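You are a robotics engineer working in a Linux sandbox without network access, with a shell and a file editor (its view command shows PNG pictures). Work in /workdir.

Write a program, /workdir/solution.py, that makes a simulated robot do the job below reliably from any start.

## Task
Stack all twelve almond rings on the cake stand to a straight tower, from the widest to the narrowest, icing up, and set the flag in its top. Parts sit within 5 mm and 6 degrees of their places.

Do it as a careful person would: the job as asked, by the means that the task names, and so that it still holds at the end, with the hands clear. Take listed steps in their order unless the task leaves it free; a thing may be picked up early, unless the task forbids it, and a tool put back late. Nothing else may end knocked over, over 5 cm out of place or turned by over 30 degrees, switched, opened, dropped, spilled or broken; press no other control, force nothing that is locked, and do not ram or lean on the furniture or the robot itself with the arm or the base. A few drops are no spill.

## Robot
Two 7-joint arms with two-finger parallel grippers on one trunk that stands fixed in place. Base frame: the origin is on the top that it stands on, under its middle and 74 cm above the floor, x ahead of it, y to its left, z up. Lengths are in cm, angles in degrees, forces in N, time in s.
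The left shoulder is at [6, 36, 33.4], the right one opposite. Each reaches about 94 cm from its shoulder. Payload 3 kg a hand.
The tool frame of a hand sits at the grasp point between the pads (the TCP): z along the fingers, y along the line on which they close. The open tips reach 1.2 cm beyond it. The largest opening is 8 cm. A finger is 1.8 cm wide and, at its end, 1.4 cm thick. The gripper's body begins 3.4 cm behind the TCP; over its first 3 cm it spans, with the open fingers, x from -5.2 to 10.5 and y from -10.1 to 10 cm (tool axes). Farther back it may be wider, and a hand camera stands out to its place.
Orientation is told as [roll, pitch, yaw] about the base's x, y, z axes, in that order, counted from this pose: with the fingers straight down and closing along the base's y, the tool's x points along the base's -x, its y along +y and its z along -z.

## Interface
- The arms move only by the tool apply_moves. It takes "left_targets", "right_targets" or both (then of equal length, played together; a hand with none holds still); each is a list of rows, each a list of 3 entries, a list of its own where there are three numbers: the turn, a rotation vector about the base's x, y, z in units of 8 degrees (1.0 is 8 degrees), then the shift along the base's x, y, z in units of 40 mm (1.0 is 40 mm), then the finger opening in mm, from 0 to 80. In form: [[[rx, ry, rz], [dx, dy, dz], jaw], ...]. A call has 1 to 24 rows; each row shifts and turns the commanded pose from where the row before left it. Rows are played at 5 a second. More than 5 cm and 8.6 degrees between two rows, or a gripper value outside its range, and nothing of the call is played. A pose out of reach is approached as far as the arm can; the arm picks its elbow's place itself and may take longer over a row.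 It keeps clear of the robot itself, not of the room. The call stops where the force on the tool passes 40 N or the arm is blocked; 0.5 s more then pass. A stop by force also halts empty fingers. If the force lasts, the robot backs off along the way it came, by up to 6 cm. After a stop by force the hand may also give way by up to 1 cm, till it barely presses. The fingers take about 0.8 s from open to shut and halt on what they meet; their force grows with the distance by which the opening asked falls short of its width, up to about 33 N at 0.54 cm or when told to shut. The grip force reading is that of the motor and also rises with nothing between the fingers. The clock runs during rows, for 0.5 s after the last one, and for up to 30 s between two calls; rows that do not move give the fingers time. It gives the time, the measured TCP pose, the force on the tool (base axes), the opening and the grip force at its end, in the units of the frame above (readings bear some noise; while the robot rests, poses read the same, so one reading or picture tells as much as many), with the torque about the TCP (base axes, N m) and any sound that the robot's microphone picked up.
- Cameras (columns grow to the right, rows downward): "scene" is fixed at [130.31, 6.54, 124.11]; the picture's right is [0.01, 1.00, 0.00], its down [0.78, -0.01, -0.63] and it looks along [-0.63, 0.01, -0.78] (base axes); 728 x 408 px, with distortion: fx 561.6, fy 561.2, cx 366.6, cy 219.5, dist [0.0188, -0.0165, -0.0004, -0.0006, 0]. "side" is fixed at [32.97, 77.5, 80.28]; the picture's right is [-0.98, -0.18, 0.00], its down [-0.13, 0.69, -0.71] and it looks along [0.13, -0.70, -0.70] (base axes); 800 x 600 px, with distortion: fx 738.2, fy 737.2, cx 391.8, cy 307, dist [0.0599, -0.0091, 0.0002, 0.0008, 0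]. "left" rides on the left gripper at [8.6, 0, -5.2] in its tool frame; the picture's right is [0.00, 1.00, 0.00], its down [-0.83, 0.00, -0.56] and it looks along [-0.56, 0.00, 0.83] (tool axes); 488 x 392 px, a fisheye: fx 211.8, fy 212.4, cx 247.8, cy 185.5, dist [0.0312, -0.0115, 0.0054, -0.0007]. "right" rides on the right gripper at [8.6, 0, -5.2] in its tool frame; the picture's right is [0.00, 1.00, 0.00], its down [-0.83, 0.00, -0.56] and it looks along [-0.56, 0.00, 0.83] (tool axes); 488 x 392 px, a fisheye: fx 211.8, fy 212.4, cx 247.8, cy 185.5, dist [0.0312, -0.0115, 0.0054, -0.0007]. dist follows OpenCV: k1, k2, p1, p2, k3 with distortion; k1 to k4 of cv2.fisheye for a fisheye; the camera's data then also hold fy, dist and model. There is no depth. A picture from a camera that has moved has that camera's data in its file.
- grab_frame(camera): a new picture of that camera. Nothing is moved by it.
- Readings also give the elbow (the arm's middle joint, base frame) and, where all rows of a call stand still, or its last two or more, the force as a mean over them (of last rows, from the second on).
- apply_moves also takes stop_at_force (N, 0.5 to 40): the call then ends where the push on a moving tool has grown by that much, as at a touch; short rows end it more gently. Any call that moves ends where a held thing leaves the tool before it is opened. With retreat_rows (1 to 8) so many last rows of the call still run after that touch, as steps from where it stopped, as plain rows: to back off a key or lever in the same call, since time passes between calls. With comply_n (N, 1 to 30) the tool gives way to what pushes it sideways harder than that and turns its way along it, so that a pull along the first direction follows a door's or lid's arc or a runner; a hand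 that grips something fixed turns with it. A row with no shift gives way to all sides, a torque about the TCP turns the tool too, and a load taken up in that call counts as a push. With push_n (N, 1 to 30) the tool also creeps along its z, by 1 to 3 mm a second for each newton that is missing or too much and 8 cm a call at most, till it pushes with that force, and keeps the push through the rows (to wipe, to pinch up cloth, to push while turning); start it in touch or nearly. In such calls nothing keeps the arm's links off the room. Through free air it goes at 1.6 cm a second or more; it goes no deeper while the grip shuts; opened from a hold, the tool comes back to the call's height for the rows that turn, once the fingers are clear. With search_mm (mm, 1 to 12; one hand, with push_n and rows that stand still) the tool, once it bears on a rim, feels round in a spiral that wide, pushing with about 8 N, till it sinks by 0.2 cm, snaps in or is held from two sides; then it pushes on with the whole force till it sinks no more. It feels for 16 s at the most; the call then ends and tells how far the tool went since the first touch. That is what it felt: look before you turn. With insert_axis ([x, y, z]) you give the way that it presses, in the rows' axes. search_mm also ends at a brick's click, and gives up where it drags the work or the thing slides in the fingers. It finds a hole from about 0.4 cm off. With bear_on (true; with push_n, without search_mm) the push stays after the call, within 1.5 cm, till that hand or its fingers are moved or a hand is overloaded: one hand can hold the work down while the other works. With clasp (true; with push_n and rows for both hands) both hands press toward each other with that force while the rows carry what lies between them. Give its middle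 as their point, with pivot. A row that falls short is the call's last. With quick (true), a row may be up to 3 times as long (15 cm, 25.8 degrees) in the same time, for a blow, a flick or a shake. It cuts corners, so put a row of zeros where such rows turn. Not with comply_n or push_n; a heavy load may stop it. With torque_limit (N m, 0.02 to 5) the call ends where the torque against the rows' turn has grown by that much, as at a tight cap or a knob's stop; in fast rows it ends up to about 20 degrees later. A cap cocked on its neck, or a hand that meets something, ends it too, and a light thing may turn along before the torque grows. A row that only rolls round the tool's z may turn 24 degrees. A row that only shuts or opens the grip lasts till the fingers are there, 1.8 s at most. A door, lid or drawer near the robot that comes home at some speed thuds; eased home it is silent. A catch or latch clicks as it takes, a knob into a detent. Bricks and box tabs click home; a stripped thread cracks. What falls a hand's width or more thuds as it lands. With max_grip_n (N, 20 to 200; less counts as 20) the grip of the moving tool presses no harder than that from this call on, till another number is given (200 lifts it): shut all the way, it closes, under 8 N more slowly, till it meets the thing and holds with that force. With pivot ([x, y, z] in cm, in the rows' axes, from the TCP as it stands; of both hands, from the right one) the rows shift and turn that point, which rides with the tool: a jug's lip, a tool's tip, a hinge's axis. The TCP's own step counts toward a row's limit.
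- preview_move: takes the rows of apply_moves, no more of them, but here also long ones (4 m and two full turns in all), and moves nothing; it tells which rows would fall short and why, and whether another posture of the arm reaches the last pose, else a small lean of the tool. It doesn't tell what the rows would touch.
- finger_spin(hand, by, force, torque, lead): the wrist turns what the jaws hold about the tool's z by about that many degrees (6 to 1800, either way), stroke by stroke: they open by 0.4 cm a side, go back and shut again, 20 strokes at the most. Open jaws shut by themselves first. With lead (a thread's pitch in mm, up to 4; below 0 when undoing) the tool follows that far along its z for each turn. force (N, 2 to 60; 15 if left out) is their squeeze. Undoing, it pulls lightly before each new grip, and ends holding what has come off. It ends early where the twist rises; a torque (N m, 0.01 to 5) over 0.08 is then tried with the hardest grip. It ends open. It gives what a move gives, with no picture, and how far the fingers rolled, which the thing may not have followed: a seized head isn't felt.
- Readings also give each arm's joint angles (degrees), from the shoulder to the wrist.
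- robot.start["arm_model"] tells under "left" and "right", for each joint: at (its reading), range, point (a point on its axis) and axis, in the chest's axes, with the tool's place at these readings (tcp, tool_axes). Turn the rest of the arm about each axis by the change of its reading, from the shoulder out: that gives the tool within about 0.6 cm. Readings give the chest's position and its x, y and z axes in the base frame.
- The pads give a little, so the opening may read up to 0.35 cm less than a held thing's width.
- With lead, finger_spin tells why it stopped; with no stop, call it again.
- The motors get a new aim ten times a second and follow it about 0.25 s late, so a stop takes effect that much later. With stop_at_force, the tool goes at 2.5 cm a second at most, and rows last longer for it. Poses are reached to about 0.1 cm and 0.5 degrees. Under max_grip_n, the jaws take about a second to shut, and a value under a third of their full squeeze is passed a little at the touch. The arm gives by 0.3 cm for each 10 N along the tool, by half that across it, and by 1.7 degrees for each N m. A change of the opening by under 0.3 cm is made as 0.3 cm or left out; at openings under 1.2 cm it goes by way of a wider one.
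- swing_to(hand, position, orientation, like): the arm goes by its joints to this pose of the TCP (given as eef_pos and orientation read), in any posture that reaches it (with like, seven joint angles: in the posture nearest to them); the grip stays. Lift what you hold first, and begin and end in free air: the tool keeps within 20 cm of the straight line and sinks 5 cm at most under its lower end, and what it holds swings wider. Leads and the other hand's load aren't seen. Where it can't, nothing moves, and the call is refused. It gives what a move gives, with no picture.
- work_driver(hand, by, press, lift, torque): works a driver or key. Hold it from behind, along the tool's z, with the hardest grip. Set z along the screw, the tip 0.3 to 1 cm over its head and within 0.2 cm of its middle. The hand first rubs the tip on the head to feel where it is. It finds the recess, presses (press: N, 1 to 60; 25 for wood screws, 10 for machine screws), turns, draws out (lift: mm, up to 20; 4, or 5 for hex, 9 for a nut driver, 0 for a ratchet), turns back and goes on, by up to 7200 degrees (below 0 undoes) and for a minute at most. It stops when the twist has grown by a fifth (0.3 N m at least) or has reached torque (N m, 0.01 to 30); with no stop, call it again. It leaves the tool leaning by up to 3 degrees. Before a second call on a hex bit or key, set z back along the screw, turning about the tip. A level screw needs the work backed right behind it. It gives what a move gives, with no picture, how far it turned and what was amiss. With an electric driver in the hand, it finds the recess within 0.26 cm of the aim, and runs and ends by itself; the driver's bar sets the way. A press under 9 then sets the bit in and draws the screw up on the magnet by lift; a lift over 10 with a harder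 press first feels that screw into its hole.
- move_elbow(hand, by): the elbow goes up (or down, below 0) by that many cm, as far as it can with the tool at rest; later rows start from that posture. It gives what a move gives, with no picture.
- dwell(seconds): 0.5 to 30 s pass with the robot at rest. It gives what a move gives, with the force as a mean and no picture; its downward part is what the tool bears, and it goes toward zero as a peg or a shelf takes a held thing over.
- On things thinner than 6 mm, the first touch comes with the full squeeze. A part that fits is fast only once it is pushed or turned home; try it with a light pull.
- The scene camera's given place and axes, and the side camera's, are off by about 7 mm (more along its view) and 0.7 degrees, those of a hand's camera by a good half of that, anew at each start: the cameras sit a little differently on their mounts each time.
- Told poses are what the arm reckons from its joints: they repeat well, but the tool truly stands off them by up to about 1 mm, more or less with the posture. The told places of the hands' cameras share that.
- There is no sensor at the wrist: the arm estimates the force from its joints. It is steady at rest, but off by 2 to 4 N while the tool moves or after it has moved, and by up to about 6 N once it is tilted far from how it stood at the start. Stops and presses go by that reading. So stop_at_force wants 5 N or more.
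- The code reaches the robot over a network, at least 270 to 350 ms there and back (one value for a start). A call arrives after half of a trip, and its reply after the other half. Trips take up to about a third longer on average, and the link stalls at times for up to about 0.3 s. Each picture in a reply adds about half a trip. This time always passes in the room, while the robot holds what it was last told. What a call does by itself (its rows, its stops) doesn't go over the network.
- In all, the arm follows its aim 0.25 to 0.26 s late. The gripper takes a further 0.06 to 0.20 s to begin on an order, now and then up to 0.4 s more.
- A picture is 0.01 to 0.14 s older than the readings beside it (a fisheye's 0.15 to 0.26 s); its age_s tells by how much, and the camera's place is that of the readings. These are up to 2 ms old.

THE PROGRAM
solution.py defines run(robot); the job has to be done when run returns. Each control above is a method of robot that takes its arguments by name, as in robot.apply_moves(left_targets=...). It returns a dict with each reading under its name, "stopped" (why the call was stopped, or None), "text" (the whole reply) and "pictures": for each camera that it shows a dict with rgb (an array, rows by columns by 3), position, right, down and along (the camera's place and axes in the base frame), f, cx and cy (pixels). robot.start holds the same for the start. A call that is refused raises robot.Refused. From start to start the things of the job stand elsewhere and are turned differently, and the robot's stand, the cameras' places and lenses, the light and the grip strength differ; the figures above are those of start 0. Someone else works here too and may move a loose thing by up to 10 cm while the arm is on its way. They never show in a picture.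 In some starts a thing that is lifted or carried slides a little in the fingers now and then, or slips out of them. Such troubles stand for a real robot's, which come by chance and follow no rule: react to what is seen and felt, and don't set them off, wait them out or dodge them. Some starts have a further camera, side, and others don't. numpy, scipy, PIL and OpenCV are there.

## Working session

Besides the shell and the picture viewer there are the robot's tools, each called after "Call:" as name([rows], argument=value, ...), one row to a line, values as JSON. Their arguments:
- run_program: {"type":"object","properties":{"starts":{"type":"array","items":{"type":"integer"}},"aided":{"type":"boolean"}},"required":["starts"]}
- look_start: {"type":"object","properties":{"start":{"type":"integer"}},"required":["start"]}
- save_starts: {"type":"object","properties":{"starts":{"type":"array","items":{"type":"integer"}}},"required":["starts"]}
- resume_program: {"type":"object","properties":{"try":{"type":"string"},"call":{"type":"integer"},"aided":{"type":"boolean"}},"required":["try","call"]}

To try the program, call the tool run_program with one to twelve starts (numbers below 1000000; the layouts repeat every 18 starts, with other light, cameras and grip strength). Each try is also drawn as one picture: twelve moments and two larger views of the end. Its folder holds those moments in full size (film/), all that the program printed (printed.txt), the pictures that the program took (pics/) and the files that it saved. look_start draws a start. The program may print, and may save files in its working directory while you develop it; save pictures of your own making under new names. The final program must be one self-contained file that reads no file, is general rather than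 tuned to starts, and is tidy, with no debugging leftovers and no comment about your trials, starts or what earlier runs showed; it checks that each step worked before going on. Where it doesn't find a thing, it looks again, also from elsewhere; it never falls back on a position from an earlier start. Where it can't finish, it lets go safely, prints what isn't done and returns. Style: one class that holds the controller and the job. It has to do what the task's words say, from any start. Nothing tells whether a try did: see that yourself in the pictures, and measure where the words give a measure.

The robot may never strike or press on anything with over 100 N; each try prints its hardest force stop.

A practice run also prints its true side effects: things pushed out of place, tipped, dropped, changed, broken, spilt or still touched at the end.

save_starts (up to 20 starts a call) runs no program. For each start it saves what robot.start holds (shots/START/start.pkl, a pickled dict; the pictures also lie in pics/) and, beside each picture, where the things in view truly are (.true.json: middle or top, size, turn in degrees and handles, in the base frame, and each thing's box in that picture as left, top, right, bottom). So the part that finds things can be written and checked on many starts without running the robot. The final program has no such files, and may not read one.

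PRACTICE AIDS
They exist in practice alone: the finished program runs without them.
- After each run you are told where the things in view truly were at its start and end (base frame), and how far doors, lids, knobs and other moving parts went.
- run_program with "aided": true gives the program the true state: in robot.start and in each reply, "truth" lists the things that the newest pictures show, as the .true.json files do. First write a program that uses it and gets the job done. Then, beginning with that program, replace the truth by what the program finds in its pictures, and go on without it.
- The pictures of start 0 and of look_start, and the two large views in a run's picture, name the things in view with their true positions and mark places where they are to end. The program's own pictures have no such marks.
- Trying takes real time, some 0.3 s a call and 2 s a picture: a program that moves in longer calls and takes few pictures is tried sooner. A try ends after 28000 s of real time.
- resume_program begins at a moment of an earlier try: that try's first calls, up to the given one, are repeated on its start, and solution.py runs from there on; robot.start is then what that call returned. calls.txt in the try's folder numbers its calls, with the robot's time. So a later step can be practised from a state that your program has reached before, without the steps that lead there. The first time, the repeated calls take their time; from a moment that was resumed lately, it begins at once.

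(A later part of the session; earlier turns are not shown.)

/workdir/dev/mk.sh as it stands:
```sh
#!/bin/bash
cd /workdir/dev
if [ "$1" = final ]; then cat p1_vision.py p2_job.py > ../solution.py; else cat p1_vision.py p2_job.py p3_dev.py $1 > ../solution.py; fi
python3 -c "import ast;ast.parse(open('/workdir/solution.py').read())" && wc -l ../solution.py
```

```bash
cd /workdir; sed -n 401,740p dev/p2_job.py; cat dev/p3_dev.py; cat dev/summ.py
```

```text
        if self.nearer_arm() != self.side:
            self.take_arm(self.nearer_arm())

    def calibrate(self):
        """Finds how the camera sits on its mount, from looks at the stand out of several directions."""
        sightings, stand = [], self.stand
        for twist, lean, roll, aside in ((80, 0, 0, 0), (45, 34, 0, 5), (20, 15, 20, -5),
                                         (-20, 15, -20, 5), (-60, 34, 0, -5), (-100, 5, 0, 0)):
            rotation = hand_rotation(self.easy_yaw(stand[:3, 3]) + twist, lean, roll)
            pose = frame(stand[:3, 3] + rotation @ (-19 * CAMERA_AXIS - CAMERA + (0, aside, 0)), rotation)
            if self.hand_room(pose[None])[0] > 2 and self.in_reach(pose):
                self.travel(pose)
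                score, seen = find_stand(self.look(), stand[:3, 3], 3)
                if score > STAND_SEEN:
                    sightings.append((self.view, 0, trace(self.view, stand_pattern(), seen, 2)))
        if len(sightings) < 4:
            self.stand = None
            raise Setback("the stand wasn't seen often enough to check the camera")
        mount, (stand,), error = fit_mount(np.zeros(6), [stand], sightings)
        if error > 0.6:
            self.stand = None
            raise Setback("the looks at the stand don't agree")
        self.mounts[self.side], self.stand = mount, frame((*stand[:2, 3], STAND_TOP))

    def follow_stand(self, view):
        """Checks the stand's place in a picture, and takes the tower along if it has been moved."""
        screens = self.tower + self.load_screens()
        score, pose = fit_stand(view, self.stand, screens)
        if score < STAND_FOLLOWED:
            score, pose = find_stand(view, self.stand[:3, 3], 12)
        if score < STAND_FOLLOWED:
            raise Setback("the stand isn't to be seen")
        shift = (pose[:3, 3] - self.stand[:3, 3]) * (1, 1, 0)
        if np.linalg.norm(shift) > 0.2:
            self.stand = shifted(self.stand, shift)
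            self.tower = [(diameter, shifted(pose, shift)) for diameter, pose in self.tower]

    def load_screens(self):
        return [(self.load.name, self.tool() @ self.load.pose)] if self.load and self.load.name != FLAG else []

    # ------------------------------------------------------------ rings

    def plan_grip(self, diameter, ring):
        """The tool pose and the opening with which a ring is best taken where it lies."""
        poses, choices = (levelled(ring) if tilt_of(ring) < 3 else ring) @ ring_grips(diameter), ring_openings(diameter)
        obstacles = self.obstacles(without=diameter)
        common = self.effort(poses) + 8 * tightness(clearance(poses, body_points(), obstacles), 0.5, 3)
        costs = np.array([common + cost + 3 * tightness(clearance(poses, finger_points(opening), obstacles), least, 0.5)
                          + 8 * rim_risk(self.view, poses, opening, diameter, ring) for opening, least, cost in choices])
        index = self.first_in_reach(costs.min(0), lambda index: [backed(poses[index], OVERLOOK), poses[index]])
        return poses[index], choices[costs[:, index].argmin()][0]

    def approach_ring(self, diameter):
        """Brings the open fingers to just above a ring, looking on the way; gives its pose and the grip's."""
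        looked = False
        for _ in range(8):
            if diameter not in self.loose:
                self.search(diameter)
                looked = False
            ring = self.loose[diameter][1]
            grip, self.opening = self.plan_grip(diameter, ring)
            if not looked or level_distance(grip, self.tool()) > 12:
                self.travel(backed(grip, OVERLOOK))
                self.note_all(self.look(), 22)
                looked = True
                continue
            self.travel(shifted(grip, UP * HOVER))
            score, seen = refit_ring(self.look(), diameter, ring)
            if score > RING_FOLLOWED and np.linalg.norm(seen[:3, 3] - ring[:3, 3]) < 0.6:
                return seen, shifted(grip, seen[:3, 3] - ring[:3, 3])
            looked = False
        raise Setback(f"the {label(diameter)} couldn't be made out")

    def grip_ring(self, diameter):
        """Shuts the fingers on a ring with a light force, and checks that it is between them."""
        opening = held_width(diameter) - GRIP_FORCE / PAD_STIFFNESS
        for _ in range(4):
            width, force = self.set_fingers(opening, 4)
            if width < held_width(diameter) - 0.45:
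                break
            if GRIP_RANGE[0] < force < GRIP_RANGE[1]:
                return
            self.set_fingers(opening + 0.35, 2)
            opening += (force - GRIP_FORCE) / PAD_STIFFNESS * 0.7
        raise Setback(f"the fingers didn't get a light hold of the {label(diameter)}")

    def see_held_ring(self):
        """Measures how the ring lies in the fingers."""
        view, diameter = self.look(), self.load.name
        expected = view.tool @ self.load.pose
        score, pose = refit_ring(view, diameter, expected)
        if score < RING_CLEAR:
            score, pose = max((score, pose), find_ring(view, diameter, tipped(expected, (0, 10, 20, 30)), 2.5),
                              key=lambda fit: fit[0])
        if score < RING_FOLLOWED or self.read("finger_force") < 2:
            raise Setback(f"the {label(diameter)} isn't in the fingers")
        self.load.pose = np.linalg.inv(view.tool) @ pose

    def pick_ring(self, diameter):
        ring, grip = self.approach_ring(diameter)
        try:
            if self.opening < held_width(diameter) + 0.4:
                self.move(shifted(grip, UP * 0.85), pace=0.3, stop_at_force=8)
                self.set_fingers(held_width(diameter) + 1.2)
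                self.set_fingers(held_width(diameter) + 0.6, 2)
            self.move(grip, pace=0.4, stop_at_force=8)
        except Setback:
            self.snags += [(x, y, 0, 0.1, z + 0.3) for x, y, z in placed(self.tool(), finger_points(self.opening)[:12])]
            raise
        self.grip_ring(diameter)
        del self.loose[diameter]
        self.take_up(diameter, ring_points(diameter), ring)
        self.rise(3.0, pace=1.5)
        self.see_held_ring()

    def take_up(self, name, points, pose):
        tool = self.tool()
        self.load = SimpleNamespace(name=name, points=points, pose=np.linalg.inv(tool) @ pose, taken_at=tool)

    def tool_for(self, place, yaw):
        """The tool pose near this yaw at which the load stands upright at a position."""
        upright = levelled(frame(rotation=hand_rotation(yaw, *hand_angles(self.tool()[:3, :3])[1:]) @ self.load.pose[:3, :3]))
        return shifted(upright, place) @ np.linalg.inv(self.load.pose)

    def carry_to(self, place, height, see_load):
        """Carries the load to a height above the position that place() gives, and lines it up by sight."""
        yaws = np.arange(0.0, 360, 15)
        poses = np.array([self.tool_for(place(), yaw) for yaw in yaws])
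        costs = self.effort(poses) + 8 * tightness(clearance(poses, body_points(), self.obstacles()), 0.5, 3)
        yaw = yaws[self.first_in_reach(costs, lambda index: [shifted(poses[index], UP * height), poses[index]])]
        self.travel(self.tool_for(place() + UP * height, yaw))
        for _ in range(5):
            see_load()
            self.follow_stand(self.view)
            goal, tool = self.tool_for(place() + UP * height, yaw), self.tool()
            if np.linalg.norm(goal[:3, 3] - tool[:3, 3]) < 0.4 and np.linalg.norm(turn_between(tool[:3, :3], goal[:3, :3])) < 3:
                return shifted(goal, -UP * height)
            self.travel(goal)
        raise Setback("the load doesn't line up with its place")

    def tower_top(self):
        return self.stand[:3, 3] + UP * RING_HEIGHT * len(self.tower)

    def place_ring(self):
        diameter = self.load.name
        goal = self.carry_to(lambda: self.tower_top() + UP * RING_HEIGHT / 2, HEAD_ROOM + 0.2, self.see_held_ring)
        self.move(shifted(goal, UP * 0.6), pace=0.6)
        with suppress(Setback):
            self.move(shifted(goal, UP * 0.04), pace=0.3, stop_at_force=8)
        ring = self.release()
        self.rise(4.0, pace=2)
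        score, ring = refit_ring(self.look(), diameter, ring)
        self.follow_stand(self.view)
        if score < RING_FOLLOWED or not self.note_top_ring(len(self.tower), ring):
            raise Setback(f"the {label(diameter)} doesn't sit right")

    def note_top_ring(self, level, ring):
        """Records a ring that is seen at this level as the tower's top if it sits right, else as loose."""
        diameter = DIAMETERS[level]
        error = np.linalg.norm(ring[:3, 3] - self.stand[:3, 3] - UP * RING_HEIGHT * (level + 0.5))
        print(f"The {label(diameter)} sits {error:.2f} cm and {tilt_of(ring):.1f} degrees off its place.")
        del self.tower[level:]
        self.loose.pop(diameter, None)
        if error < PLACE_TOLERANCE and tilt_of(ring) < 3.5:
            self.tower.append((diameter, ring))
        else:
            self.loose[diameter] = RING_CLEAR, ring
        return len(self.tower) > level

    def check_tower(self):
        """Looks whether a ring has come to lie on the tower, or its top ring has been pushed out of place."""
        view = self.look_down_at(self.stand[:3, 3], self.tower_top()[2] + 17)
        self.follow_stand(view)
        fits = []
        for level in range(max(len(self.tower) - 1, 0), min(len(self.tower) + 1, len(DIAMETERS))):
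            seat = shifted(self.stand, UP * RING_HEIGHT * (level + 0.5))
            fits.append((*find_ring(view, DIAMETERS[level], tipped(seat, (0, 10, 20)), 5, least_shown=0.6), level))
        score, ring, level = max(fits, key=lambda fit: fit[0])
        if score > RING_CLEAR:
            self.note_top_ring(level, ring)

    # ------------------------------------------------------------ flag

    def look_at(self, point, yaws, distance=20):
        """Takes a slanting picture of a point, at the first of these yaws that is clear and in reach."""
        rotations = [hand_rotation(yaw, lean) for lean in (0, 15) for yaw in yaws]
        poses = np.array([frame(point - rotation @ (distance * CAMERA_AXIS + CAMERA), rotation) for rotation in rotations])
        costs = 0.2 * np.arange(len(poses)) + self.strain(poses) + 5 * tightness(self.hand_room(poses), 1.5, 3)
        self.travel(poses[self.first_in_reach(costs, lambda index: [poses[index]])])
        return self.look()

    def measure_flag(self, near):
        """The flag's pose from looks out of two directions."""
        views, outlines = [], []
        along = bearing(near[:3, 0])
        for angle in (50, 130):
            view = self.look_at(near[:3, 3] + 2 * UP, along + angle + np.array([0, 180, 20, 200, -20, 160]))
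            blobs = [blob for blob in pink_blobs(view) if np.linalg.norm(blob[0] - near[:3, 3]) < 13]
            if not blobs:
                raise Setback("the flag isn't to be seen")
            views.append(view)
            outlines.append((view, blobs[0][1]))
        pose, error = fit_marzipan(outlines, frame(blobs[0][0]), (9, 9, 9))
        rotation, score = fit_cloth(views, pose[:3, 3], upright=True)
        if error > 2 or score < CLOTH_SEEN:
            raise Setback("the flag couldn't be made out")
        self.flag = SimpleNamespace(pose=frame(pose[:3, 3], rotation), cloth_score=score)
        self.last_seen[FLAG] = pose[:3, 3]
        return self.flag.pose

    def see_marzipan(self, expected, spread):
        """The flag's pose near an expected one, from a new picture; None where it isn't there."""
        for middle, outline in pink_blobs(self.look()):
            if np.linalg.norm(middle - expected[:3, 3]) < 3:
                return fit_marzipan([(self.view, outline)], expected, spread)[0]
        return None

    def see_held_flag(self):
        pose = self.see_marzipan(self.tool() @ self.load.pose, (1, 1, 0.05))
        if pose is None:
            raise Setback("the flag isn't in the fingers")
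        self.load.pose = np.linalg.inv(self.tool()) @ pose

    def pinch_stick(self):
        """Shuts the fingers on the flag's stick by a hair, since a firm pinch squashes the marzipan."""
        for opening in STICK_WIDTH - np.linspace(0, 0.025, 20):
            with suppress(Setback):
                if self.set_fingers(opening, 4)[1] > PINCH_FORCE:
                    return
            self.set_fingers(FLAG_OPENING, 2)
        raise Setback("the fingers didn't get hold of the flag's stick")

    def pick_flag(self):
        self.search(FLAG)
        flag = self.measure_flag(self.flag.pose)
        poses = flag @ flag_grips()
        costs = self.strain(poses) + 8 * tightness(clearance(poses, body_points(), self.obstacles(FLAG)), 0.5, 3)
        grip = poses[self.first_in_reach(costs, lambda index: [backed(poses[index], 5), poses[index]])]
        self.opening = FLAG_OPENING
        self.travel(backed(grip, 5))
        seen = self.see_marzipan(flag, (1, 1, 0.01))
        if seen is None or level_distance(seen, flag) > 0.6:
            raise Setback("the flag isn't where it was")
        grip = shifted(grip, seen[:3, 3] - flag[:3, 3])
        self.move(backed(grip, 4), grip, pace=0.5, stop_at_force=8)
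        self.pinch_stick()
        self.flag = None
        self.take_up(FLAG, flag_points(), seen)
        self.rise(3.0, pace=1.0)
        self.see_held_flag()

    def place_flag(self):
        def seat():
            return self.tower_top() + UP * (PEG_TIP - PEG_SINKS)

        goal = self.carry_to(seat, PEG_SINKS + HEAD_ROOM + 0.2, self.see_held_flag)
        self.move(shifted(goal, UP * (PEG_SINKS + 0.4)), pace=0.6)
        with suppress(Setback):
            self.move(shifted(goal, UP * 0.04), pace=0.3, stop_at_force=6)
        self.flag = SimpleNamespace(pose=self.release(), cloth_score=1.0)
        self.move(backed(self.aim, 5), pace=1.5)
        flag = self.measure_flag(self.flag.pose)
        error = flag[:3, 3] - seat()
        print(f"The flag sits {np.linalg.norm(error):.2f} cm off its place.")
        if np.linalg.norm(error) > 0.45:
            raise Setback("the flag doesn't sit right")
        self.flag_is_set = True

    # ------------------------------------------------------------ the whole job

    def holds(self):
        """Whether the fingers still press on their load."""
        return self.read("finger_force") > PINCH_FORCE / 2 and self.read("width") > STICK_WIDTH / 2

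    def release(self):
        """Opens the fingers, and gives the pose in which the load was left."""
        name, pose = self.load.name, self.tool() @ self.load.pose
        self.load, self.last_seen[name] = None, pose[:3, 3]
        self.set_fingers(FLAG_OPENING if name == FLAG else held_width(name) + 0.8, 4)
        return pose

    def put_back(self):
        """Sets the load down where it was taken from."""
        self.travel(shifted(self.load.taken_at, UP * 3))
        with suppress(Setback):
            self.move(self.load.taken_at, pace=0.4, stop_at_force=8)
        self.release()
        self.rise(6.0)

    def recover(self, last):
        """Gets clear after a setback. A load that is still held gets a second try before it is put back."""
        if self.load and not self.holds():
            self.release()
        if self.load is None:
            self.set_fingers(max(self.opening, self.read("width") + 0.5))
        self.rise(2.0 if self.load else 6.0, pace=2)
        if self.load and (last or self.tries % 2 == 0):
            self.put_back()
        if self.load is None and self.stand is not None and not last:
            self.check_tower()

    def next_step(self):
        if self.stand is None:
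            self.survey()
            self.calibrate()
        elif len(self.tower) < len(DIAMETERS):
            if self.load is None:
                self.pick_ring(DIAMETERS[len(self.tower)])
            self.place_ring()
        else:
            if self.load is None:
                self.pick_flag()
            self.place_flag()

    def build(self):
        setbacks = 0
        while not self.flag_is_set and self.tries < MOST_TRIES and setbacks < 4 * MOST_TRIES:
            try:
                self.next_step()
                self.tries = 0
            except (Setback, self.robot.Refused) as setback:
                print(f"Setback: {setback}.")
                self.tries, setbacks = self.tries + 1, setbacks + 1
                with suppress(Setback, self.robot.Refused):
                    self.recover(last=self.tries >= MOST_TRIES or setbacks == 4 * MOST_TRIES)
        if self.flag_is_set:
            print("The tower stands and the flag is set.")
        else:
            print(f"Not done: {len(DIAMETERS) - len(self.tower)} rings aren't stacked, and the flag isn't set.")


def run(robot):
    CakeBuilder(robot).build()


# ---- development harness
import pickle, time, traceback, builtins
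CALL_LIMIT, TIME_LIMIT, T0 = 2500, 1500, time.time()
_log = open('log.txt', 'w', buffering=1)
def print(*a):
    builtins.print(*a, file=_log)
    if str(a[0]).startswith(('Setback', 'Not done', 'The tower', 'The flag')): builtins.print(*[str(x)[:150] for x in a])
class Spy:
    def __init__(s, robot):
        s.r = robot; s.start = robot.start; s.Refused = robot.Refused; s.n = 0; s.last = robot.start; s.truth = {}; s.previews = 0; s.calls = 0
    def note(s, o):
        for t in o.get('truth', []) or []:
            if 'size' not in t or t['size'][0] > 20: continue
            k = round(t['size'][0], 1); old = s.truth.get(k)
            if old and (np.abs(np.subtract(old['centre'], t['centre'])).max() > 0.25 or abs(old.get('tilt', 0) - t.get('tilt', 0)) > 2):
                print('      TRUE', k, old['centre'], '->', t['centre'], 'tilt', t.get('tilt'), 'yaw', t['yaw'])
            s.truth[k] = t
    def moved(s, o, h, what):
        s.last = o; s.note(o); s.calls += 1
        if s.calls > CALL_LIMIT or time.time() - T0 > TIME_LIMIT: raise SystemError('harness limit')
        if o['stopped'] or o.get('heard') or 'short' in o['text']: print('   !!', o['clock'], o['stopped'], '| heard', o.get('heard'), '|', o['text'].split('\n')[0][:400])
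        print('      mv#%d t%.0f' % (s.calls, o['clock']), what, o[h + '_eef_pos'], o[h + '_orientation'], 'w', o[h + '_width'], o[h + '_finger_force'], 'F', o[h + '_force'], 'q', np.round(o[h + '_joint angles']).astype(int).tolist(), 'pv', s.previews)
        s.previews = 0
        return o
    def apply_moves(s, **k):
        h = 'left' if 'left_targets' in k else 'right'
        return s.moved(s.r.apply_moves(**k), h, len(k[h + '_targets']))
    def swing_to(s, **k): return s.moved(s.r.swing_to(**k), k['hand'], 'swing')
    def move_elbow(s, **k): return s.moved(s.r.move_elbow(**k), k['hand'], 'elbow')
    def preview_move(s, **k):
        s.previews += 1; s.calls += 1; o = s.r.preview_move(**k)
        if 'every row is in reach' not in o['text'] and s.previews < 4: print('      pv', o['text'][:260].replace('\n', ' '))
        return o
    def grab_frame(s, camera):
        o = s.r.grab_frame(camera=camera); s.note(o); s.calls += 1
        d = dict(pic=o['pictures'][camera], cam=camera, mount=s.job.mounts.get(camera), read={k: v for k, v in s.last.items() if k not in ('pictures', 'text', 'truth')}, truth=o.get('truth'),
                 tower=list(s.job.tower), stand=s.job.stand, load=s.job.load and dict(vars(s.job.load)), tag=[f.name for f in traceback.extract_stack()[-5:-2]])
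        pickle.dump(d, open('snap%03d.pkl' % s.n, 'wb')); print('      snap', s.n, d['tag'][-2:]); s.n += 1
        return o
    def __getattr__(s, n): return getattr(s.r, n)
def _logged(f):
    def g(view, *a, **k):
        o = f(view, *a, **k); who = traceback.extract_stack()[-2].name
        if who not in ('note_rings', 'find_ring'): print('   ', who, f.__name__, round(o[0], 2), o[1] is not None and (o[1][:3, 3].round(2), round(tilt_of(o[1]), 1)))
        return o
    return g
refit_ring, find_ring, find_stand = map(_logged, (refit_ring, find_ring, find_stand))
class DevBuilder(CakeBuilder):
    def note_all(self, *a, **k):
        super().note_all(*a, **k)
        print('      seen', ' '.join('%s(%.1f,%.1f)' % (D, *p[:2, 3]) for D, (r, p) in sorted(self.loose.items(), reverse=True)), '| stand', self.stand is not None and self.stand[:2, 3].round(1), '| flag', self.flag and (self.flag.pose[:3, 3].round(1), round(bearing(self.flag.pose[:3, 0])), round(self.flag.cloth_score, 2)))
    def calibrate(self):
        super().calibrate(); print('mount', self.mounts[self.side].round(2))
    def follow_stand(self, view):
        old = self.stand; super().follow_stand(view)
        if old is not self.stand: print('   STAND moved', (self.stand - old)[:3, 3].round(2))
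    def pick_flag(self):
        print('== flag'); super().pick_flag()
    def pick_ring(self, D):
        print('== ring', D); super().pick_ring(D)
def run(robot):
    spy = Spy(robot); spy.job = DevBuilder(spy); t = time.process_time()
    try: spy.job.build()
    except SystemError: builtins.print('HARNESS LIMIT')
    print('cpu', time.process_time() - t)
import re,sys,glob,numpy as np
for pat in sys.argv[1:]:
  for f in sorted(glob.glob('/workdir/runs/'+pat+'/log.txt')):
    D=None; ev=[]; errs=[]; t=0; snaps=0
    for l in open(f):
        m=re.match(r'== ring (\S+)',l)
        if m: D=float(m[1])
        if l.startswith('== flag'): D=6.5
        m=re.search(r'mv#(\d+) t(\d+)',l)
        if m: t=int(m[2]); n=m[1]
        if 'snap' in l: snaps+=1
        m=re.search(r'TRUE (\S+) (\[.*?\]) -> (\[.*?\]) tilt (\S+)',l)
        if m and float(m[1])!=D:
            a,b=np.array(eval(m[2])),np.array(eval(m[3])); d=np.linalg.norm(a-b)
            if d>1.5 or m[4] not in('0','1','None'): ev.append('#%s[%s] %s moved %.1f tilt %s'%(n,D,m[1],d,m[4]))
        if l.startswith('Setback'): ev.append('#%s[%s] %s'%(n,D,re.sub(r'the move was cut short \(stopped in row \d+ \(\w+ hand\): ','',l[9:].strip())[:45]))
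        if 'STAND' in l: ev.append('#%s %s'%(n,l.strip()))
        m=re.search(r'ring sits (\S+) cm and (\S+)',l)
        if m: errs.append(float(m[1]))
    print(f.split('/')[3],'t',t,'snaps',snaps,'maxerr',max(errs,default=0),ev)
```

```bash
cd /workdir; dev/mk.sh
```

```text
1369 ../solution.py
```

Call:
run_program(starts=[9,17,30,19,20,21], aided=true)

```text
start 9: the program ran to its end; ended at 613 s after 360 calls; force stops 0; side effects: none; picture: runs/049_start9/film.png
truly, at the start (base frame, cm): china cake stand middle [38.9, 6.6, 1.7], turned 51.0 degrees; almond ring middle [11.1, -17.5, 1.1], turned 49.0 degrees; almond ring middle [59.3, 37.1, 1.1], turned 90.0 degrees; almond ring middle [30.9, -15.8, 1.1], turned 123.0 degrees; almond ring middle [62.8, 17.7, 1.1], turned 164.0 degrees; almond ring middle [72.1, 29.2, 1.1], turned -159.0 degrees; almond ring middle [20.1, -4.7, 1.1], turned -126.0 degrees; almond ring middle [49.2, 26.9, 1.1], turned -85.0 degrees; almond ring middle [23.2, -29.5, 1.1], turned -141.0 degrees; almond ring middle [11.1, -17.5, 1.1], turned -15.0 degrees; almond ring middle [59.3, 37.1, 1.1], turned 26.0 degrees; almond ring middle [30.9, -15.8, 1.1], turned 59.0 degrees; almond ring middle [62.8, 17.7, 1.1], turned 100.0 degrees; marzipan top with flag middle [53.7, 18.7, 4.2], turned 63.0 degrees; almond ring tray middle [60.4, 27.2, 0.7], turned 53.0 degrees
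truly, at the end (base frame, cm): china cake stand middle [38.9, 6.6, 1.7], turned 51.0 degrees; almond ring middle [39.0, 6.6, 4.1], turned 100.0 degrees; almond ring middle [38.9, 6.6, 5.4], turned 49.0 degrees; almond ring middle [39.0, 6.6, 6.7], turned 150.0 degrees; almond ring middle [38.9, 6.6, 8.0], turned 146.0 degrees; almond ring middle [39.0, 6.6, 9.3], turned 160.0 degrees; almond ring middle [39.0, 6.7, 10.5], turned -101.0 degrees; almond ring middle [38.9, 6.6, 11.8], turned -120.0 degrees; almond ring middle [38.9, 6.6, 13.1], turned -106.0 degrees; almond ring middle [39.0, 6.5, 14.4], turned 27.0 degrees; almond ring middle [39.0, 6.5, 15.7], turned -15.0 degrees; almond ring middle [39.0, 6.5, 17.0], turned 77.0 degrees; almond ring middle [38.9, 6.6, 18.3], turned 70.0 degrees; marzipan top with flag middle [40.3, 7.4, 21.8], turned 30.0 degrees; almond ring sheet middle [20.5, -16.8, 0.4], turned 49.0 degrees
Setback: the move was cut short (stopped in row 5 (left hand): the held thing left the tool; the commanded pose is now the measured one).
Setback: the flag isn't in the fingers.
Setback: the flag isn't in the fingers.
The flag sits 0.15 cm off its place.
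The tower stands and the flag is set.

start 17: the program ran to its end; ended at 483 s after 316 calls; force stops 0; side effects: none; picture: runs/049_start17/film.png
truly, at the start (base frame, cm): china cake stand middle [37.1, 6.7, 1.7], turned 45.0 degrees; almond ring middle [10.2, -16.3, 1.1], turned 45.0 degrees; almond ring middle [60.5, 35.7, 1.1], turned 74.0 degrees; almond ring middle [30.1, -16.0, 1.1], turned 119.0 degrees; almond ring middle [58.5, 16.1, 1.1], turned 148.0 degrees; almond ring middle [70.6, 24.6, 1.1], turned -175.0 degrees; almond ring middle [20.2, -4.2, 1.1], turned -130.0 degrees; almond ring middle [47.9, 28.7, 1.1], turned -101.0 degrees; almond ring middle [20.7, -28.6, 1.1], turned 62.0 degrees; almond ring middle [10.2, -16.3, 1.1], turned -19.0 degrees; almond ring middle [60.5, 35.7, 1.1], turned 10.0 degrees; almond ring middle [30.1, -16.0, 1.1], turned 55.0 degrees; almond ring middle [58.5, 16.1, 1.1], turned 84.0 degrees; marzipan top with flag middle [50.0, 19.6, 4.2], turned 47.0 degrees; almond ring tray middle [58.8, 25.9, 0.7], turned 37.0 degrees
truly, at the end (base frame, cm): china cake stand middle [37.1, 6.7, 1.7], turned 45.0 degrees; almond ring middle [37.2, 6.8, 4.1], turned 147.0 degrees; almond ring middle [37.2, 6.7, 5.4], turned 37.0 degrees; almond ring middle [37.1, 6.8, 6.7], turned 140.0 degrees; almond ring middle [37.1, 6.8, 8.0], turned 119.0 degrees; almond ring middle [37.1, 6.8, 9.3], turned 156.0 degrees; almond ring middle [37.1, 6.8, 10.5], turned -102.0 degrees; almond ring middle [37.1, 6.8, 11.8], turned -130.0 degrees; almond ring middle [37.2, 6.8, 13.1], turned 90.0 degrees; almond ring middle [37.1, 6.7, 14.4], turned 18.0 degrees; almond ring middle [37.1, 6.8, 15.7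], turned -40.0 degrees; almond ring middle [37.1, 6.8, 17.0], turned 72.0 degrees; almond ring middle [37.2, 6.8, 18.3], turned 70.0 degrees; marzipan top with flag middle [38.5, 7.6, 21.8], turned 30.0 degrees; almond ring sheet middle [19.7, -16.2, 0.4], turned 45.0 degrees; almond ring tray middle [58.8, 25.9, 0.7], turned 37.0 degrees
truly, parts that move: pink cake box left inner wall turns from 90 (shut) to 0 (open) degrees: 0 at the start, 0 to 0 on the way, 0 at the end; pink cake box left front ear turns from 90 (shut) to 0 (open) degrees: -0 at the start, -0 to -0 on the way, -0 at the end
The flag sits 0.16 cm off its place.
The tower stands and the flag is set.

start 30: the program ran to its end; ended at 576 s after 333 calls; force stops 0; side effects: none; picture: runs/049_start30/film.png
truly, at the start (base frame, cm): china cake stand middle [36.0, -12.7, 1.7], turned 129.0 degrees; almond ring middle [60.3, -39.9, 1.1], turned 130.0 degrees; almond ring middle [9.6, 11.9, 1.1], turned 175.0 degrees; almond ring middle [61.6, -20.0, 1.1], turned -156.0 degrees; almond ring middle [29.2, 13.4, 1.1], turned -111.0 degrees; almond ring middle [18.7, 23.9, 1.1], turned -74.0 degrees; almond ring middle [49.0, -29.0, 1.1], turned -45.0 degrees; almond ring middle [18.8, 0.8, 1.1], turned 0.0 degrees; almond ring middle [72.1, -29.9, 1.1], turned 127.0 degrees; almond ring middle [60.3, -39.9, 1.1], turned 66.0 degrees; almond ring middle [9.6, 11.9, 1.1], turned 111.0 degrees; almond ring middle [61.6, -20.0, 1.1], turned 140.0 degrees; almond ring middle [29.2, 13.4, 1.1], turned -175.0 degrees; marzipan top with flag middle [27.4, 4.5, 4.2], turned 148.0 degrees; almond ring sheet middle [60.9, -30.4, 0.4], turned 130.0 degrees
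truly, at the end (base frame, cm): china cake stand middle [36.0, -12.7, 1.7], turned 129.0 degrees; almond ring middle [36.0, -12.7, 4.1], turned 165.0 degrees; almond ring middle [36.0, -12.7, 5.4], turned 130.0 degrees; almond ring middle [36.0, -12.7, 6.7], turned -128.0 degrees; almond ring middle [35.9, -12.7, 8.0], turned -129.0 degrees; almond ring middle [36.1, -12.7, 9.3], turned 161.0 degrees; almond ring middle [36.0, -12.6, 10.5], turned -21.0 degrees; almond ring middle [36.0, -12.7, 11.8], turned 0.0 degrees; almond ring middle [36.0, -12.6, 13.1], turned 149.0 degrees; almond ring middle [36.0, -12.6, 14.4], turned 105.0 degrees; almond ring middle [35.9, -12.6, 15.7], turned 60.0 degrees; almond ring middle [35.9, -12.6, 17.0], turned 149.0 degrees; almond ring middle [35.9, -12.7, 18.3], turned 110.0 degrees; marzipan top with flag middle [35.1, -11.2, 21.8], turned 120.0 degrees; almond ring sheet middle [60.9, -30.4, 0.4], turned 130.0 degrees
Setback: the move was cut short (stopped in row 3 (right hand): the held thing left the tool; the commanded pose is now the measured one).
Setback: the move was cut short (stopped in row 8 (right hand): the held thing left the tool; the commanded pose is now the measured one).
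The flag sits 0.06 cm off its place.
The tower stands and the flag is set.

start 19: the program ran to its end; ended at 585 s after 359 calls; force stops 0; side effects: none; picture: runs/049_start19/film.png
truly, at the start (base frame, cm): china cake stand middle [37.1, 6.7, 1.7], turned 45.0 degrees; almond ring middle [9.5, -14.3, 1.1], turned 46.0 degrees; almond ring middle [59.5, 33.8, 1.1], turned 79.0 degrees; almond ring middle [29.4, -13.6, 1.1], turned 120.0 degrees; almond ring middle [59.2, 14.1, 1.1], turned 153.0 degrees; almond ring middle [70.6, 23.5, 1.1], turned -170.0 degrees; almond ring middle [19.2, -2.0, 1.1], turned -129.0 degrees; almond ring middle [47.6, 25.8, 1.1], turned -96.0 degrees; almond ring middle [19.2, -26.5, 1.1], turned -55.0 degrees; almond ring middle [9.5, -14.3, 1.1], turned -18.0 degrees; almond ring middle [59.5, 33.8, 1.1], turned 15.0 degrees; almond ring middle [29.4, -13.6, 1.1], turned 56.0 degrees; almond ring middle [59.2, 14.1, 1.1], turned 89.0 degrees; marzipan top with flag middle [50.4, 16.9, 4.2], turned 52.0 degrees; almond ring tray middle [58.7, 23.9, 0.7], turned 42.0 degrees
truly, at the end (base frame, cm): china cake stand middle [37.1, 6.7, 1.7], turned 45.0 degrees; almond ring middle [37.1, 6.6, 4.1], turned 107.0 degrees; almond ring middle [37.2, 6.7, 5.4], turned 37.0 degrees; almond ring middle [37.1, 6.7, 6.7], turned 147.0 degrees; almond ring middle [37.1, 6.7, 8.0], turned 124.0 degrees; almond ring middle [37.1, 6.7, 9.3], turned 161.0 degrees; almond ring middle [37.2, 6.6, 10.5], turned -131.0 degrees; almond ring middle [37.1, 6.6, 11.8], turned -122.0 degrees; almond ring middle [37.1, 6.6, 13.1], turned -36.0 degrees; almond ring middle [37.1, 6.6, 14.4], turned 17.0 degrees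; almond ring middle [37.2, 6.7, 15.7], turned -33.0 degrees; almond ring middle [37.0, 6.7, 17.0], turned 73.0 degrees; almond ring middle [37.0, 6.7, 18.3], turned 70.0 degrees; marzipan top with flag middle [38.4, 7.5, 21.8], turned 30.0 degrees; almond ring sheet middle [19.0, -14.0, 0.4], turned 46.0 degrees; almond ring tray middle [58.7, 23.9, 0.7], turned 42.0 degrees
truly, parts that move: pink cake box left front ear turns from 90 (shut) to 0 (open) degrees: -0 at the start, -0 to -0 on the way, -0 at the end
Setback: the looks at the stand don't agree.
Setback: the move was cut short (stopped in row 4 (left hand): the held thing left the tool; the commanded pose is now the measured one).
Setback: the move was cut short (stopped in row 6 (left hand): the held thing left the tool; the commanded pose is now the measured one).
The flag sits 0.26 cm off its place.
The tower stands and the flag is set.

start 20: the program ran to its end; ended at 539 s after 338 calls; force stops 0; side effects: none; picture: runs/049_start20/film.png
truly, at the start (base frame, cm): china cake stand middle [37.8, 6.5, 1.7], turned 43.0 degrees; almond ring middle [10.4, -18.1, 1.1], turned 52.0 degrees; almond ring middle [61.8, 35.0, 1.1], turned 79.0 degrees; almond ring middle [30.2, -15.4, 1.1], turned 126.0 degrees; almond ring middle [61.4, 15.4, 1.1], turned 153.0 degrees; almond ring middle [72.9, 24.8, 1.1], turned -170.0 degrees; almond ring middle [18.9, -4.9, 1.1], turned -123.0 degrees; almond ring middle [49.9, 27.0, 1.1], turned -96.0 degrees; almond ring middle [21.3, -29.2, 1.1], turned -49.0 degrees; almond ring middle [10.4, -18.1, 1.1], turned -12.0 degrees; almond ring middle [61.8, 35.0, 1.1], turned 15.0 degrees; almond ring middle [30.2, -15.4, 1.1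], turned 62.0 degrees; almond ring middle [61.4, 15.4, 1.1], turned 89.0 degrees; marzipan top with flag middle [52.7, 18.1, 4.2], turned 52.0 degrees; almond ring tray middle [61.0, 25.2, 0.7], turned 42.0 degrees
truly, at the end (base frame, cm): china cake stand middle [37.8, 6.5, 1.7], turned 43.0 degrees; almond ring middle [37.8, 6.5, 4.1], turned 101.0 degrees; almond ring middle [37.8, 6.5, 5.4], turned 39.0 degrees; almond ring middle [37.9, 6.5, 6.7], turned 139.0 degrees; almond ring middle [37.8, 6.5, 8.0], turned 129.0 degrees; almond ring middle [37.9, 6.5, 9.3], turned 160.0 degrees; almond ring middle [37.9, 6.5, 10.5], turned -132.0 degrees; almond ring middle [37.8, 6.5, 11.8], turned -131.0 degrees; almond ring middle [37.8, 6.4, 13.1], turned -18.0 degrees; almond ring middle [37.9, 6.4, 14.4], turned 30.0 degrees; almond ring middle [37.8, 6.5, 15.7], turned -30.0 degrees; almond ring middle [37.9, 6.4, 17.0], turned 82.0 degrees; almond ring middle [37.8, 6.5, 18.3], turned 70.0 degrees; marzipan top with flag middle [39.1, 7.3, 21.8], turned 30.0 degrees; almond ring sheet middle [19.8, -16.9, 0.4], turned 52.0 degrees
truly, parts that move: pink cake box left front ear turns from 90 (shut) to 0 (open) degrees: -0 at the start, -0 to -0 on the way, -0 at the end; pink cake box right front ear turns from 90 (shut) to 0 (open) degrees: -0 at the start, -0 to -0 on the way, -0 at the end
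Setback: the 10.0 cm ring isn't in the fingers.
Setback: the 10.0 cm ring isn't in the fingers.
The flag sits 0.27 cm off its place.
The tower stands and the flag is set.

start 21: the program ran to its end; ended at 522 s after 313 calls; force stops 0; side effects: none; picture: runs/049_start21/film.png
truly, at the start (base frame, cm): china cake stand middle [37.1, 6.7, 1.7], turned 45.0 degrees; almond ring middle [9.3, -14.8, 1.1], turned 48.0 degrees; almond ring middle [60.9, 35.9, 1.1], turned 75.0 degrees; almond ring middle [29.2, -13.4, 1.1], turned 122.0 degrees; almond ring middle [59.1, 16.3, 1.1], turned 149.0 degrees; almond ring middle [71.1, 24.9, 1.1], turned -174.0 degrees; almond ring middle [18.6, -2.2, 1.1], turned -127.0 degrees; almond ring middle [48.4, 28.8, 1.1], turned -100.0 degrees; almond ring middle [19.4, -24.9, 1.1], turned 165.0 degrees; almond ring middle [9.3, -14.8, 1.1], turned -16.0 degrees; almond ring middle [60.9, 35.9, 1.1], turned 11.0 degrees; almond ring middle [29.2, -13.4, 1.1], turned 58.0 degrees; almond ring middle [59.1, 16.3, 1.1], turned 85.0 degrees; marzipan top with flag middle [50.5, 19.7, 4.2], turned 48.0 degrees; almond ring tray middle [59.3, 26.1, 0.7], turned 38.0 degrees
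truly, at the end (base frame, cm): china cake stand middle [37.1, 6.7, 1.7], turned 45.0 degrees; almond ring middle [37.2, 6.7, 4.1], turned 136.0 degrees; almond ring middle [37.1, 6.7, 5.4], turned 22.0 degrees; almond ring middle [37.2, 6.6, 6.7], turned 145.0 degrees; almond ring middle [37.1, 6.6, 8.0], turned 134.0 degrees; almond ring middle [37.1, 6.7, 9.3], turned 145.0 degrees; almond ring middle [37.1, 6.7, 10.5], turned -69.0 degrees; almond ring middle [37.1, 6.7, 11.8], turned -135.0 degrees; almond ring middle [37.1, 6.6, 13.1], turned -156.0 degrees; almond ring middle [37.2, 6.6, 14.4], turned 17.0 degrees; almond ring middle [37.1, 6.7, 15.7], turned -25.0 degrees; almond ring middle [37.1, 6.6, 17.0], turned 72.0 degrees; almond ring middle [37.1, 6.7, 18.3], turned 70.0 degrees; marzipan top with flag middle [38.5, 7.5, 21.8], turned 29.0 degrees; almond ring sheet middle [18.8, -14.2, 0.4], turned 48.0 degrees; almond ring tray middle [59.3, 26.1, 0.7], turned 38.0 degrees
Setback: the move was cut short (stopped in row 4 (left hand): the held thing left the tool; the commanded pose is now the measured one).
The flag sits 0.20 cm off its place.
The tower stands and the flag is set.
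```

```bash
cd /workdir; python3 dev/summ.py '049_*'; sed -n '/== flag/,$p' runs/049_start9/log.txt | cut -c1-190 | grep -v "snap\|seen" | head -120
```

```text
049_start17 t 482 snaps 88 maxerr 0.23 []
049_start19 t 584 snaps 96 maxerr 0.12 ["#32[None] the looks at the stand don't agree.", '#172[10.0] the held thing left the tool; the commanded p', '#267[6.8] the held thing left the tool; the commanded p']
049_start20 t 538 snaps 87 maxerr 0.09 ["#155[10.0] the 10.0 cm ring isn't in the fingers.", "#159[10.0] the 10.0 cm ring isn't in the fingers."]
049_start21 t 521 snaps 84 maxerr 0.13 ['#46[14.0] the held thing left the tool; the commanded p']
049_start30 t 575 snaps 89 maxerr 0.12 ['#185[8.4] the held thing left the tool; the commanded p', '#261[6.0] the held thing left the tool; the commanded p']
049_start9 t 612 snaps 92 maxerr 0.21 ['#49[14.0] the held thing left the tool; the commanded p', "#318[6.5] the flag isn't in the fingers.", "#322[6.5] the flag isn't in the fingers."]
== flag
      mv#289 t478 12 [51.73, 19.56, 15.33] [-0.1, 0.1, -67.2] w 5.95 0.1 F [0.5, -0.5, -0.1] q [0, 7, 20, 140, -5, 33, -44] pv 1
      mv#292 t484 17 [50.32, 16.56, 15.31] [0.1, 0.0, 12.7] w 5.95 0.1 F [-0.3, 1.1, -1.6] q [9, 7, 14, 140, -3, 33, 39] pv 1
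      mv#295 t492 24 [52.71, 17.22, 11.19] [-0.1, 0.1, -115.9] w 2.75 0.1 F [0.3, -1.1, -2.2] q [-8, 17, 28, 136, -16, 30, -82] pv 1
      mv#296 t493 1 [52.71, 17.22, 11.19] [-0.1, 0.1, -115.8] w 2.75 0.1 F [0.5, -1.1, -2.3] q [-8, 17, 28, 136, -16, 30, -82] pv 0
      mv#298 t496 11 [52.72, 17.27, 6.2] [-0.1, 0.1, -115.8] w 2.75 0.1 F [-0.8, -1.8, -1.0] q [-4, 25, 23, 135, -23, 24, -77] pv 0
      mv#299 t500 4 [52.73, 17.28, 6.2] [-0.1, 0.1, -115.8] w 0.3 0.1 F [-0.8, -1.9, -0.9] q [-4, 25, 23, 135, -23, 24, -77] pv 0
      mv#300 t502 2 [52.73, 17.28, 6.2] [-0.1, 0.1, -115.8] w 2.6 0.1 F [-0.8, -1.9, -1.0] q [-4, 25, 23, 135, -23, 24, -77] pv 0
      mv#301 t504 4 [52.73, 17.3, 6.25] [-0.1, 0.1, -115.8] w 0.38 0.0 F [-0.5, -1.1, -2.1] q [-4, 24, 23, 135, -23, 24, -77] pv 0
      mv#302 t506 2 [52.73, 17.3, 6.25] [-0.1, 0.1, -115.8] w 2.58 0.1 F [-0.5, -1.3, -1.8] q [-4, 24, 23, 135, -23, 24, -77] pv 0
      mv#303 t509 4 [52.73, 17.3, 6.25] [-0.1, 0.1, -115.8] w 0.33 0.0 F [-0.5, -1.1, -1.9] q [-4, 24, 23, 135, -23, 24, -77] pv 0
      mv#304 t510 2 [52.73, 17.3, 6.25] [-0.1, 0.1, -115.8] w 2.62 0.1 F [-0.6, -1.0, -1.9] q [-4, 24, 23, 135, -23, 24, -77] pv 0
      mv#305 t513 4 [52.74, 17.31, 6.25] [-0.1, 0.1, -115.8] w 0.3 0.0 F [-0.6, -0.8, -1.9] q [-4, 24, 23, 135, -23, 24, -77] pv 0
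      mv#306 t515 2 [52.74, 17.31, 6.24] [-0.1, 0.1, -115.8] w 2.6 0.0 F [-0.7, -0.7, -1.9] q [-4, 24, 23, 135, -23, 24, -77] pv 0
      mv#307 t518 4 [52.74, 17.31, 6.24] [-0.1, 0.1, -115.8] w 0.4 0.1 F [-0.7, -0.7, -1.8] q [-4, 24, 23, 135, -23, 24, -77] pv 0
      mv#308 t519 2 [52.74, 17.31, 6.24] [-0.1, 0.1, -115.8] w 2.6 0.1 F [-0.6, -0.7, -1.9] q [-4, 24, 23, 135, -23, 24, -77] pv 0
      mv#309 t522 4 [52.68, 17.27, 6.23] [-0.1, 0.1, -115.8] w 0.4 0.0 F [-1.6, -0.3, -1.8] q [-4, 24, 23, 135, -23, 24, -77] pv 0
      mv#310 t524 2 [52.68, 17.27, 6.22] [-0.1, 0.1, -115.8] w 2.6 0.1 F [-1.5, -0.2, -1.7] q [-4, 24, 23, 135, -23, 24, -77] pv 0
      mv#311 t526 4 [52.68, 17.27, 6.22] [-0.1, 0.1, -115.8] w 0.4 0.0 F [-1.6, -0.1, -1.8] q [-4, 24, 23, 135, -23, 24, -77] pv 0
      mv#312 t528 2 [52.68, 17.27, 6.22] [-0.1, 0.1, -115.8] w 2.6 0.1 F [-1.7, -0.2, -1.8] q [-4, 24, 23, 135, -23, 24, -77] pv 0
      mv#313 t530 4 [52.68, 17.27, 6.21] [-0.1, 0.1, -115.8] w 0.38 0.1 F [-1.6, -0.2, -2.0] q [-4, 24, 23, 135, -24, 24, -77] pv 0
      mv#314 t532 2 [52.68, 17.28, 6.21] [-0.1, 0.1, -115.8] w 2.58 0.0 F [-1.6, -0.1, -2.0] q [-4, 24, 23, 135, -24, 24, -77] pv 0
      mv#315 t535 4 [52.68, 17.28, 6.21] [-0.1, 0.1, -115.8] w 0.33 0.1 F [-1.7, -0.3, -1.8] q [-4, 24, 23, 135, -24, 24, -77] pv 0
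      mv#316 t536 2 [52.68, 17.28, 6.21] [-0.1, 0.1, -115.8] w 2.62 0.0 F [-1.7, -0.3, -1.6] q [-4, 24, 23, 135, -24, 24, -77] pv 0
      mv#317 t540 4 [52.68, 17.27, 6.21] [0.0, 0.1, -115.8] w 0.25 1.8 F [-1.2, -0.4, -1.9] q [-4, 24, 23, 135, -24, 24, -77] pv 0
      TRUE 6.5 [53.5, 18.8, 4.2] -> [53.6, 18.8, 7.2] tilt 0 yaw 60.0
      mv#318 t541 5 [52.68, 17.31, 9.18] [-0.1, 0.1, -115.8] w 0.25 2.2 F [-0.8, -1.1, -1.3] q [-6, 20, 26, 136, -19, 27, -80] pv 0
Setback: the flag isn't in the fingers.
      TRUE 6.5 [53.6, 18.8, 7.2] -> [53.5, 18.7, 9.2] tilt 0 yaw 60.0
      mv#320 t544 3 [52.67, 17.24, 11.21] [-0.1, 0.1, -115.8] w 0.25 1.6 F [-0.8, 0.1, -1.8] q [-8, 17, 28, 136, -16, 30, -82] pv 0
      TRUE 6.5 [53.5, 18.7, 9.2] -> [39.7, 8.0, 24.2] tilt 0 yaw 56.0
      mv#322 t547 13 [38.74, 6.63, 26.22] [0.1, 0.1, -119.8] w 0.25 1.9 F [-0.8, 0.3, -2.1] q [2, -17, 40, 144, 14, 50, -88] pv 1
Setback: the flag isn't in the fingers.
      TRUE 6.5 [39.7, 8.1, 24.2] -> [39.7, 8.1, 26.2] tilt 0 yaw 56.0
      mv#324 t549 3 [38.71, 6.67, 28.19] [0.1, 0.1, -119.7] w 0.25 1.7 F [-1.3, -1.1, 0.6] q [3, -19, 38, 143, 14, 53, -89] pv 0
      TRUE 6.5 [39.7, 8.1, 26.2] -> [53.6, 18.7, 7.2] tilt 0 yaw 60.0
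      mv#325 t553 14 [52.72, 17.26, 9.17] [-0.2, 0.1, -115.7] w 0.25 1.6 F [-0.2, 1.0, -1.0] q [-8, 20, 27, 136, -20, 28, -79] pv 0
      TRUE 6.5 [53.6, 18.7, 7.2] -> [53.6, 18.8, 4.2] tilt 0 yaw 60.0
      mv#326 t556 9 [52.71, 17.26, 6.19] [-0.2, 0.1, -115.7] w 0.25 1.9 F [0.4, -0.1, 0.3] q [-5, 25, 24, 135, -25, 24, -76] pv 0
      mv#327 t558 4 [52.71, 17.26, 6.18] [-0.2, 0.1, -115.7] w 2.55 0.0 F [0.5, -0.1, -0.1] q [-5, 25, 24, 135, -25, 24, -76] pv 0
      mv#328 t559 3 [52.73, 17.22, 12.13] [-0.2, 0.1, -115.7] w 2.55 0.1 F [0.4, 0.3, -2.6] q [-10, 16, 30, 136, -16, 31, -82] pv 0
      mv#330 t563 13 [39.16, 0.35, 28.21] [-0.3, 20.0, -86.9] w 2.55 0.0 F [-0.5, 0.4, -1.9] q [8, 3, 43, 121, -14, 74, -29] pv 1
    check_tower find_ring 1.0 (array([38.75,  6.7 , 18.22]), np.float64(1.0))
The 5.2 cm ring sits 0.14 cm and 1.0 degrees off its place.
== flag
      mv#333 t567 11 [55.19, 11.46, 27.33] [0.1, 20.0, -67.0] w 2.55 0.1 F [0.9, -1.2, -0.4] q [1, 15, 32, 108, -19, 77, -26] pv 1
      mv#336 t572 15 [49.96, 17.18, 15.37] [-0.2, 0.0, 5.0] w 2.55 0.1 F [-1.6, -1.4, 0.1] q [-2, 6, 25, 142, -5, 32, 31] pv 1
      mv#339 t578 21 [52.8, 19.97, 15.33] [-0.1, 0.1, -95.1] w 2.55 0.1 F [-1.2, -0.1, -1.6] q [-17, 10, 35, 138, -10, 34, -69] pv 1
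      mv#342 t582 7 [52.59, 17.25, 11.2] [-0.1, 0.0, -119.3] w 2.55 0.0 F [-0.8, 0.2, -0.8] q [-14, 18, 34, 136, -20, 30, -83] pv 1
      mv#344 t586 13 [52.63, 17.42, 6.25] [-0.1, 0.0, -119.2] w 2.55 0.0 F [-0.9, -1.2, -1.2] q [-10, 26, 28, 135, -28, 25, -77] pv 0
      mv#345 t588 4 [52.64, 17.41, 6.24] [-0.1, 0.0, -119.2] w 0.28 1.9 F [0.0, -1.6, -1.4] q [-10, 26, 28, 135, -28, 25, -77] pv 0
      TRUE 6.5 [53.5, 18.8, 4.2] -> [53.4, 18.9, 7.2] tilt 0 yaw 61.0
      mv#346 t590 5 [52.58, 17.45, 9.24] [-0.1, 0.0, -119.2] w 0.25 1.3 F [-0.2, -2.3, -1.5] q [-13, 21, 32, 136, -24, 28, -81] pv 0
      TRUE 6.5 [53.4, 18.9, 7.2] -> [40.4, 7.3, 24.3] tilt 0 yaw 30.0
      mv#349 t595 14 [38.89, 6.48, 26.3] [0.0, 0.0, -150.0] w 0.25 1.7 F [-0.2, -1.0, -2.4] q [-6, -19, 47, 143, 18, 51, -122] pv 1
      TRUE 6.5 [40.4, 7.3, 24.3] -> [40.3, 7.4, 23.2] tilt 0 yaw 30.0
      mv#351 t597 3 [38.87, 6.57, 25.23] [0.0, -0.1, -150.0] w 0.25 1.3 F [0.7, -0.7, -0.8] q [-6, -18, 48, 144, 17, 49, -121] pv 0
      TRUE 6.5 [40.3, 7.4, 23.2] -> [40.3, 7.4, 21.8] tilt 0 yaw 30.0
      mv#352 t599 6 [38.83, 6.55, 23.86] [0.0, -0.1, -150.0] w 0.25 1.2 F [-0.5, -1.0, -1.2] q [-6, -16, 49, 145, 16, 46, -120] pv 0
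      mv#353 t601 4 [38.83, 6.54, 23.86] [0.0, -0.1, -150.0] w 2.55 0.0 F [-0.6, -1.0, -1.0] q [-6, -16, 49, 145, 16, 46, -120] pv 0
      mv#354 t603 5 [38.8, 6.56, 28.9] [0.0, 0.0, -150.0] w 2.55 0.1 F [-1.2, -2.1, -2.3] q [-4, -21, 44, 142, 18, 55, -122] pv 0
      mv#356 t606 11 [39.27, 9.31, 33.13] [0.1, -0.2, -99.9] w 2.55 0.1 F [-0.5, -0.1, -2.0] q [-13, -31, 47, 140, 25, 65, -82] pv 1
      mv#359 t612 18 [36.37, 7.52, 33.03] [-0.1, -0.1, -20.1] w 2.55 0.0 F [-1.5, 0.3, -0.9] q [-25, -47, 58, 140, 40, 74, -10] pv 1
The flag sits 0.15 cm off its place.
The tower stands and the flag is set.
cpu 44.241387163
```

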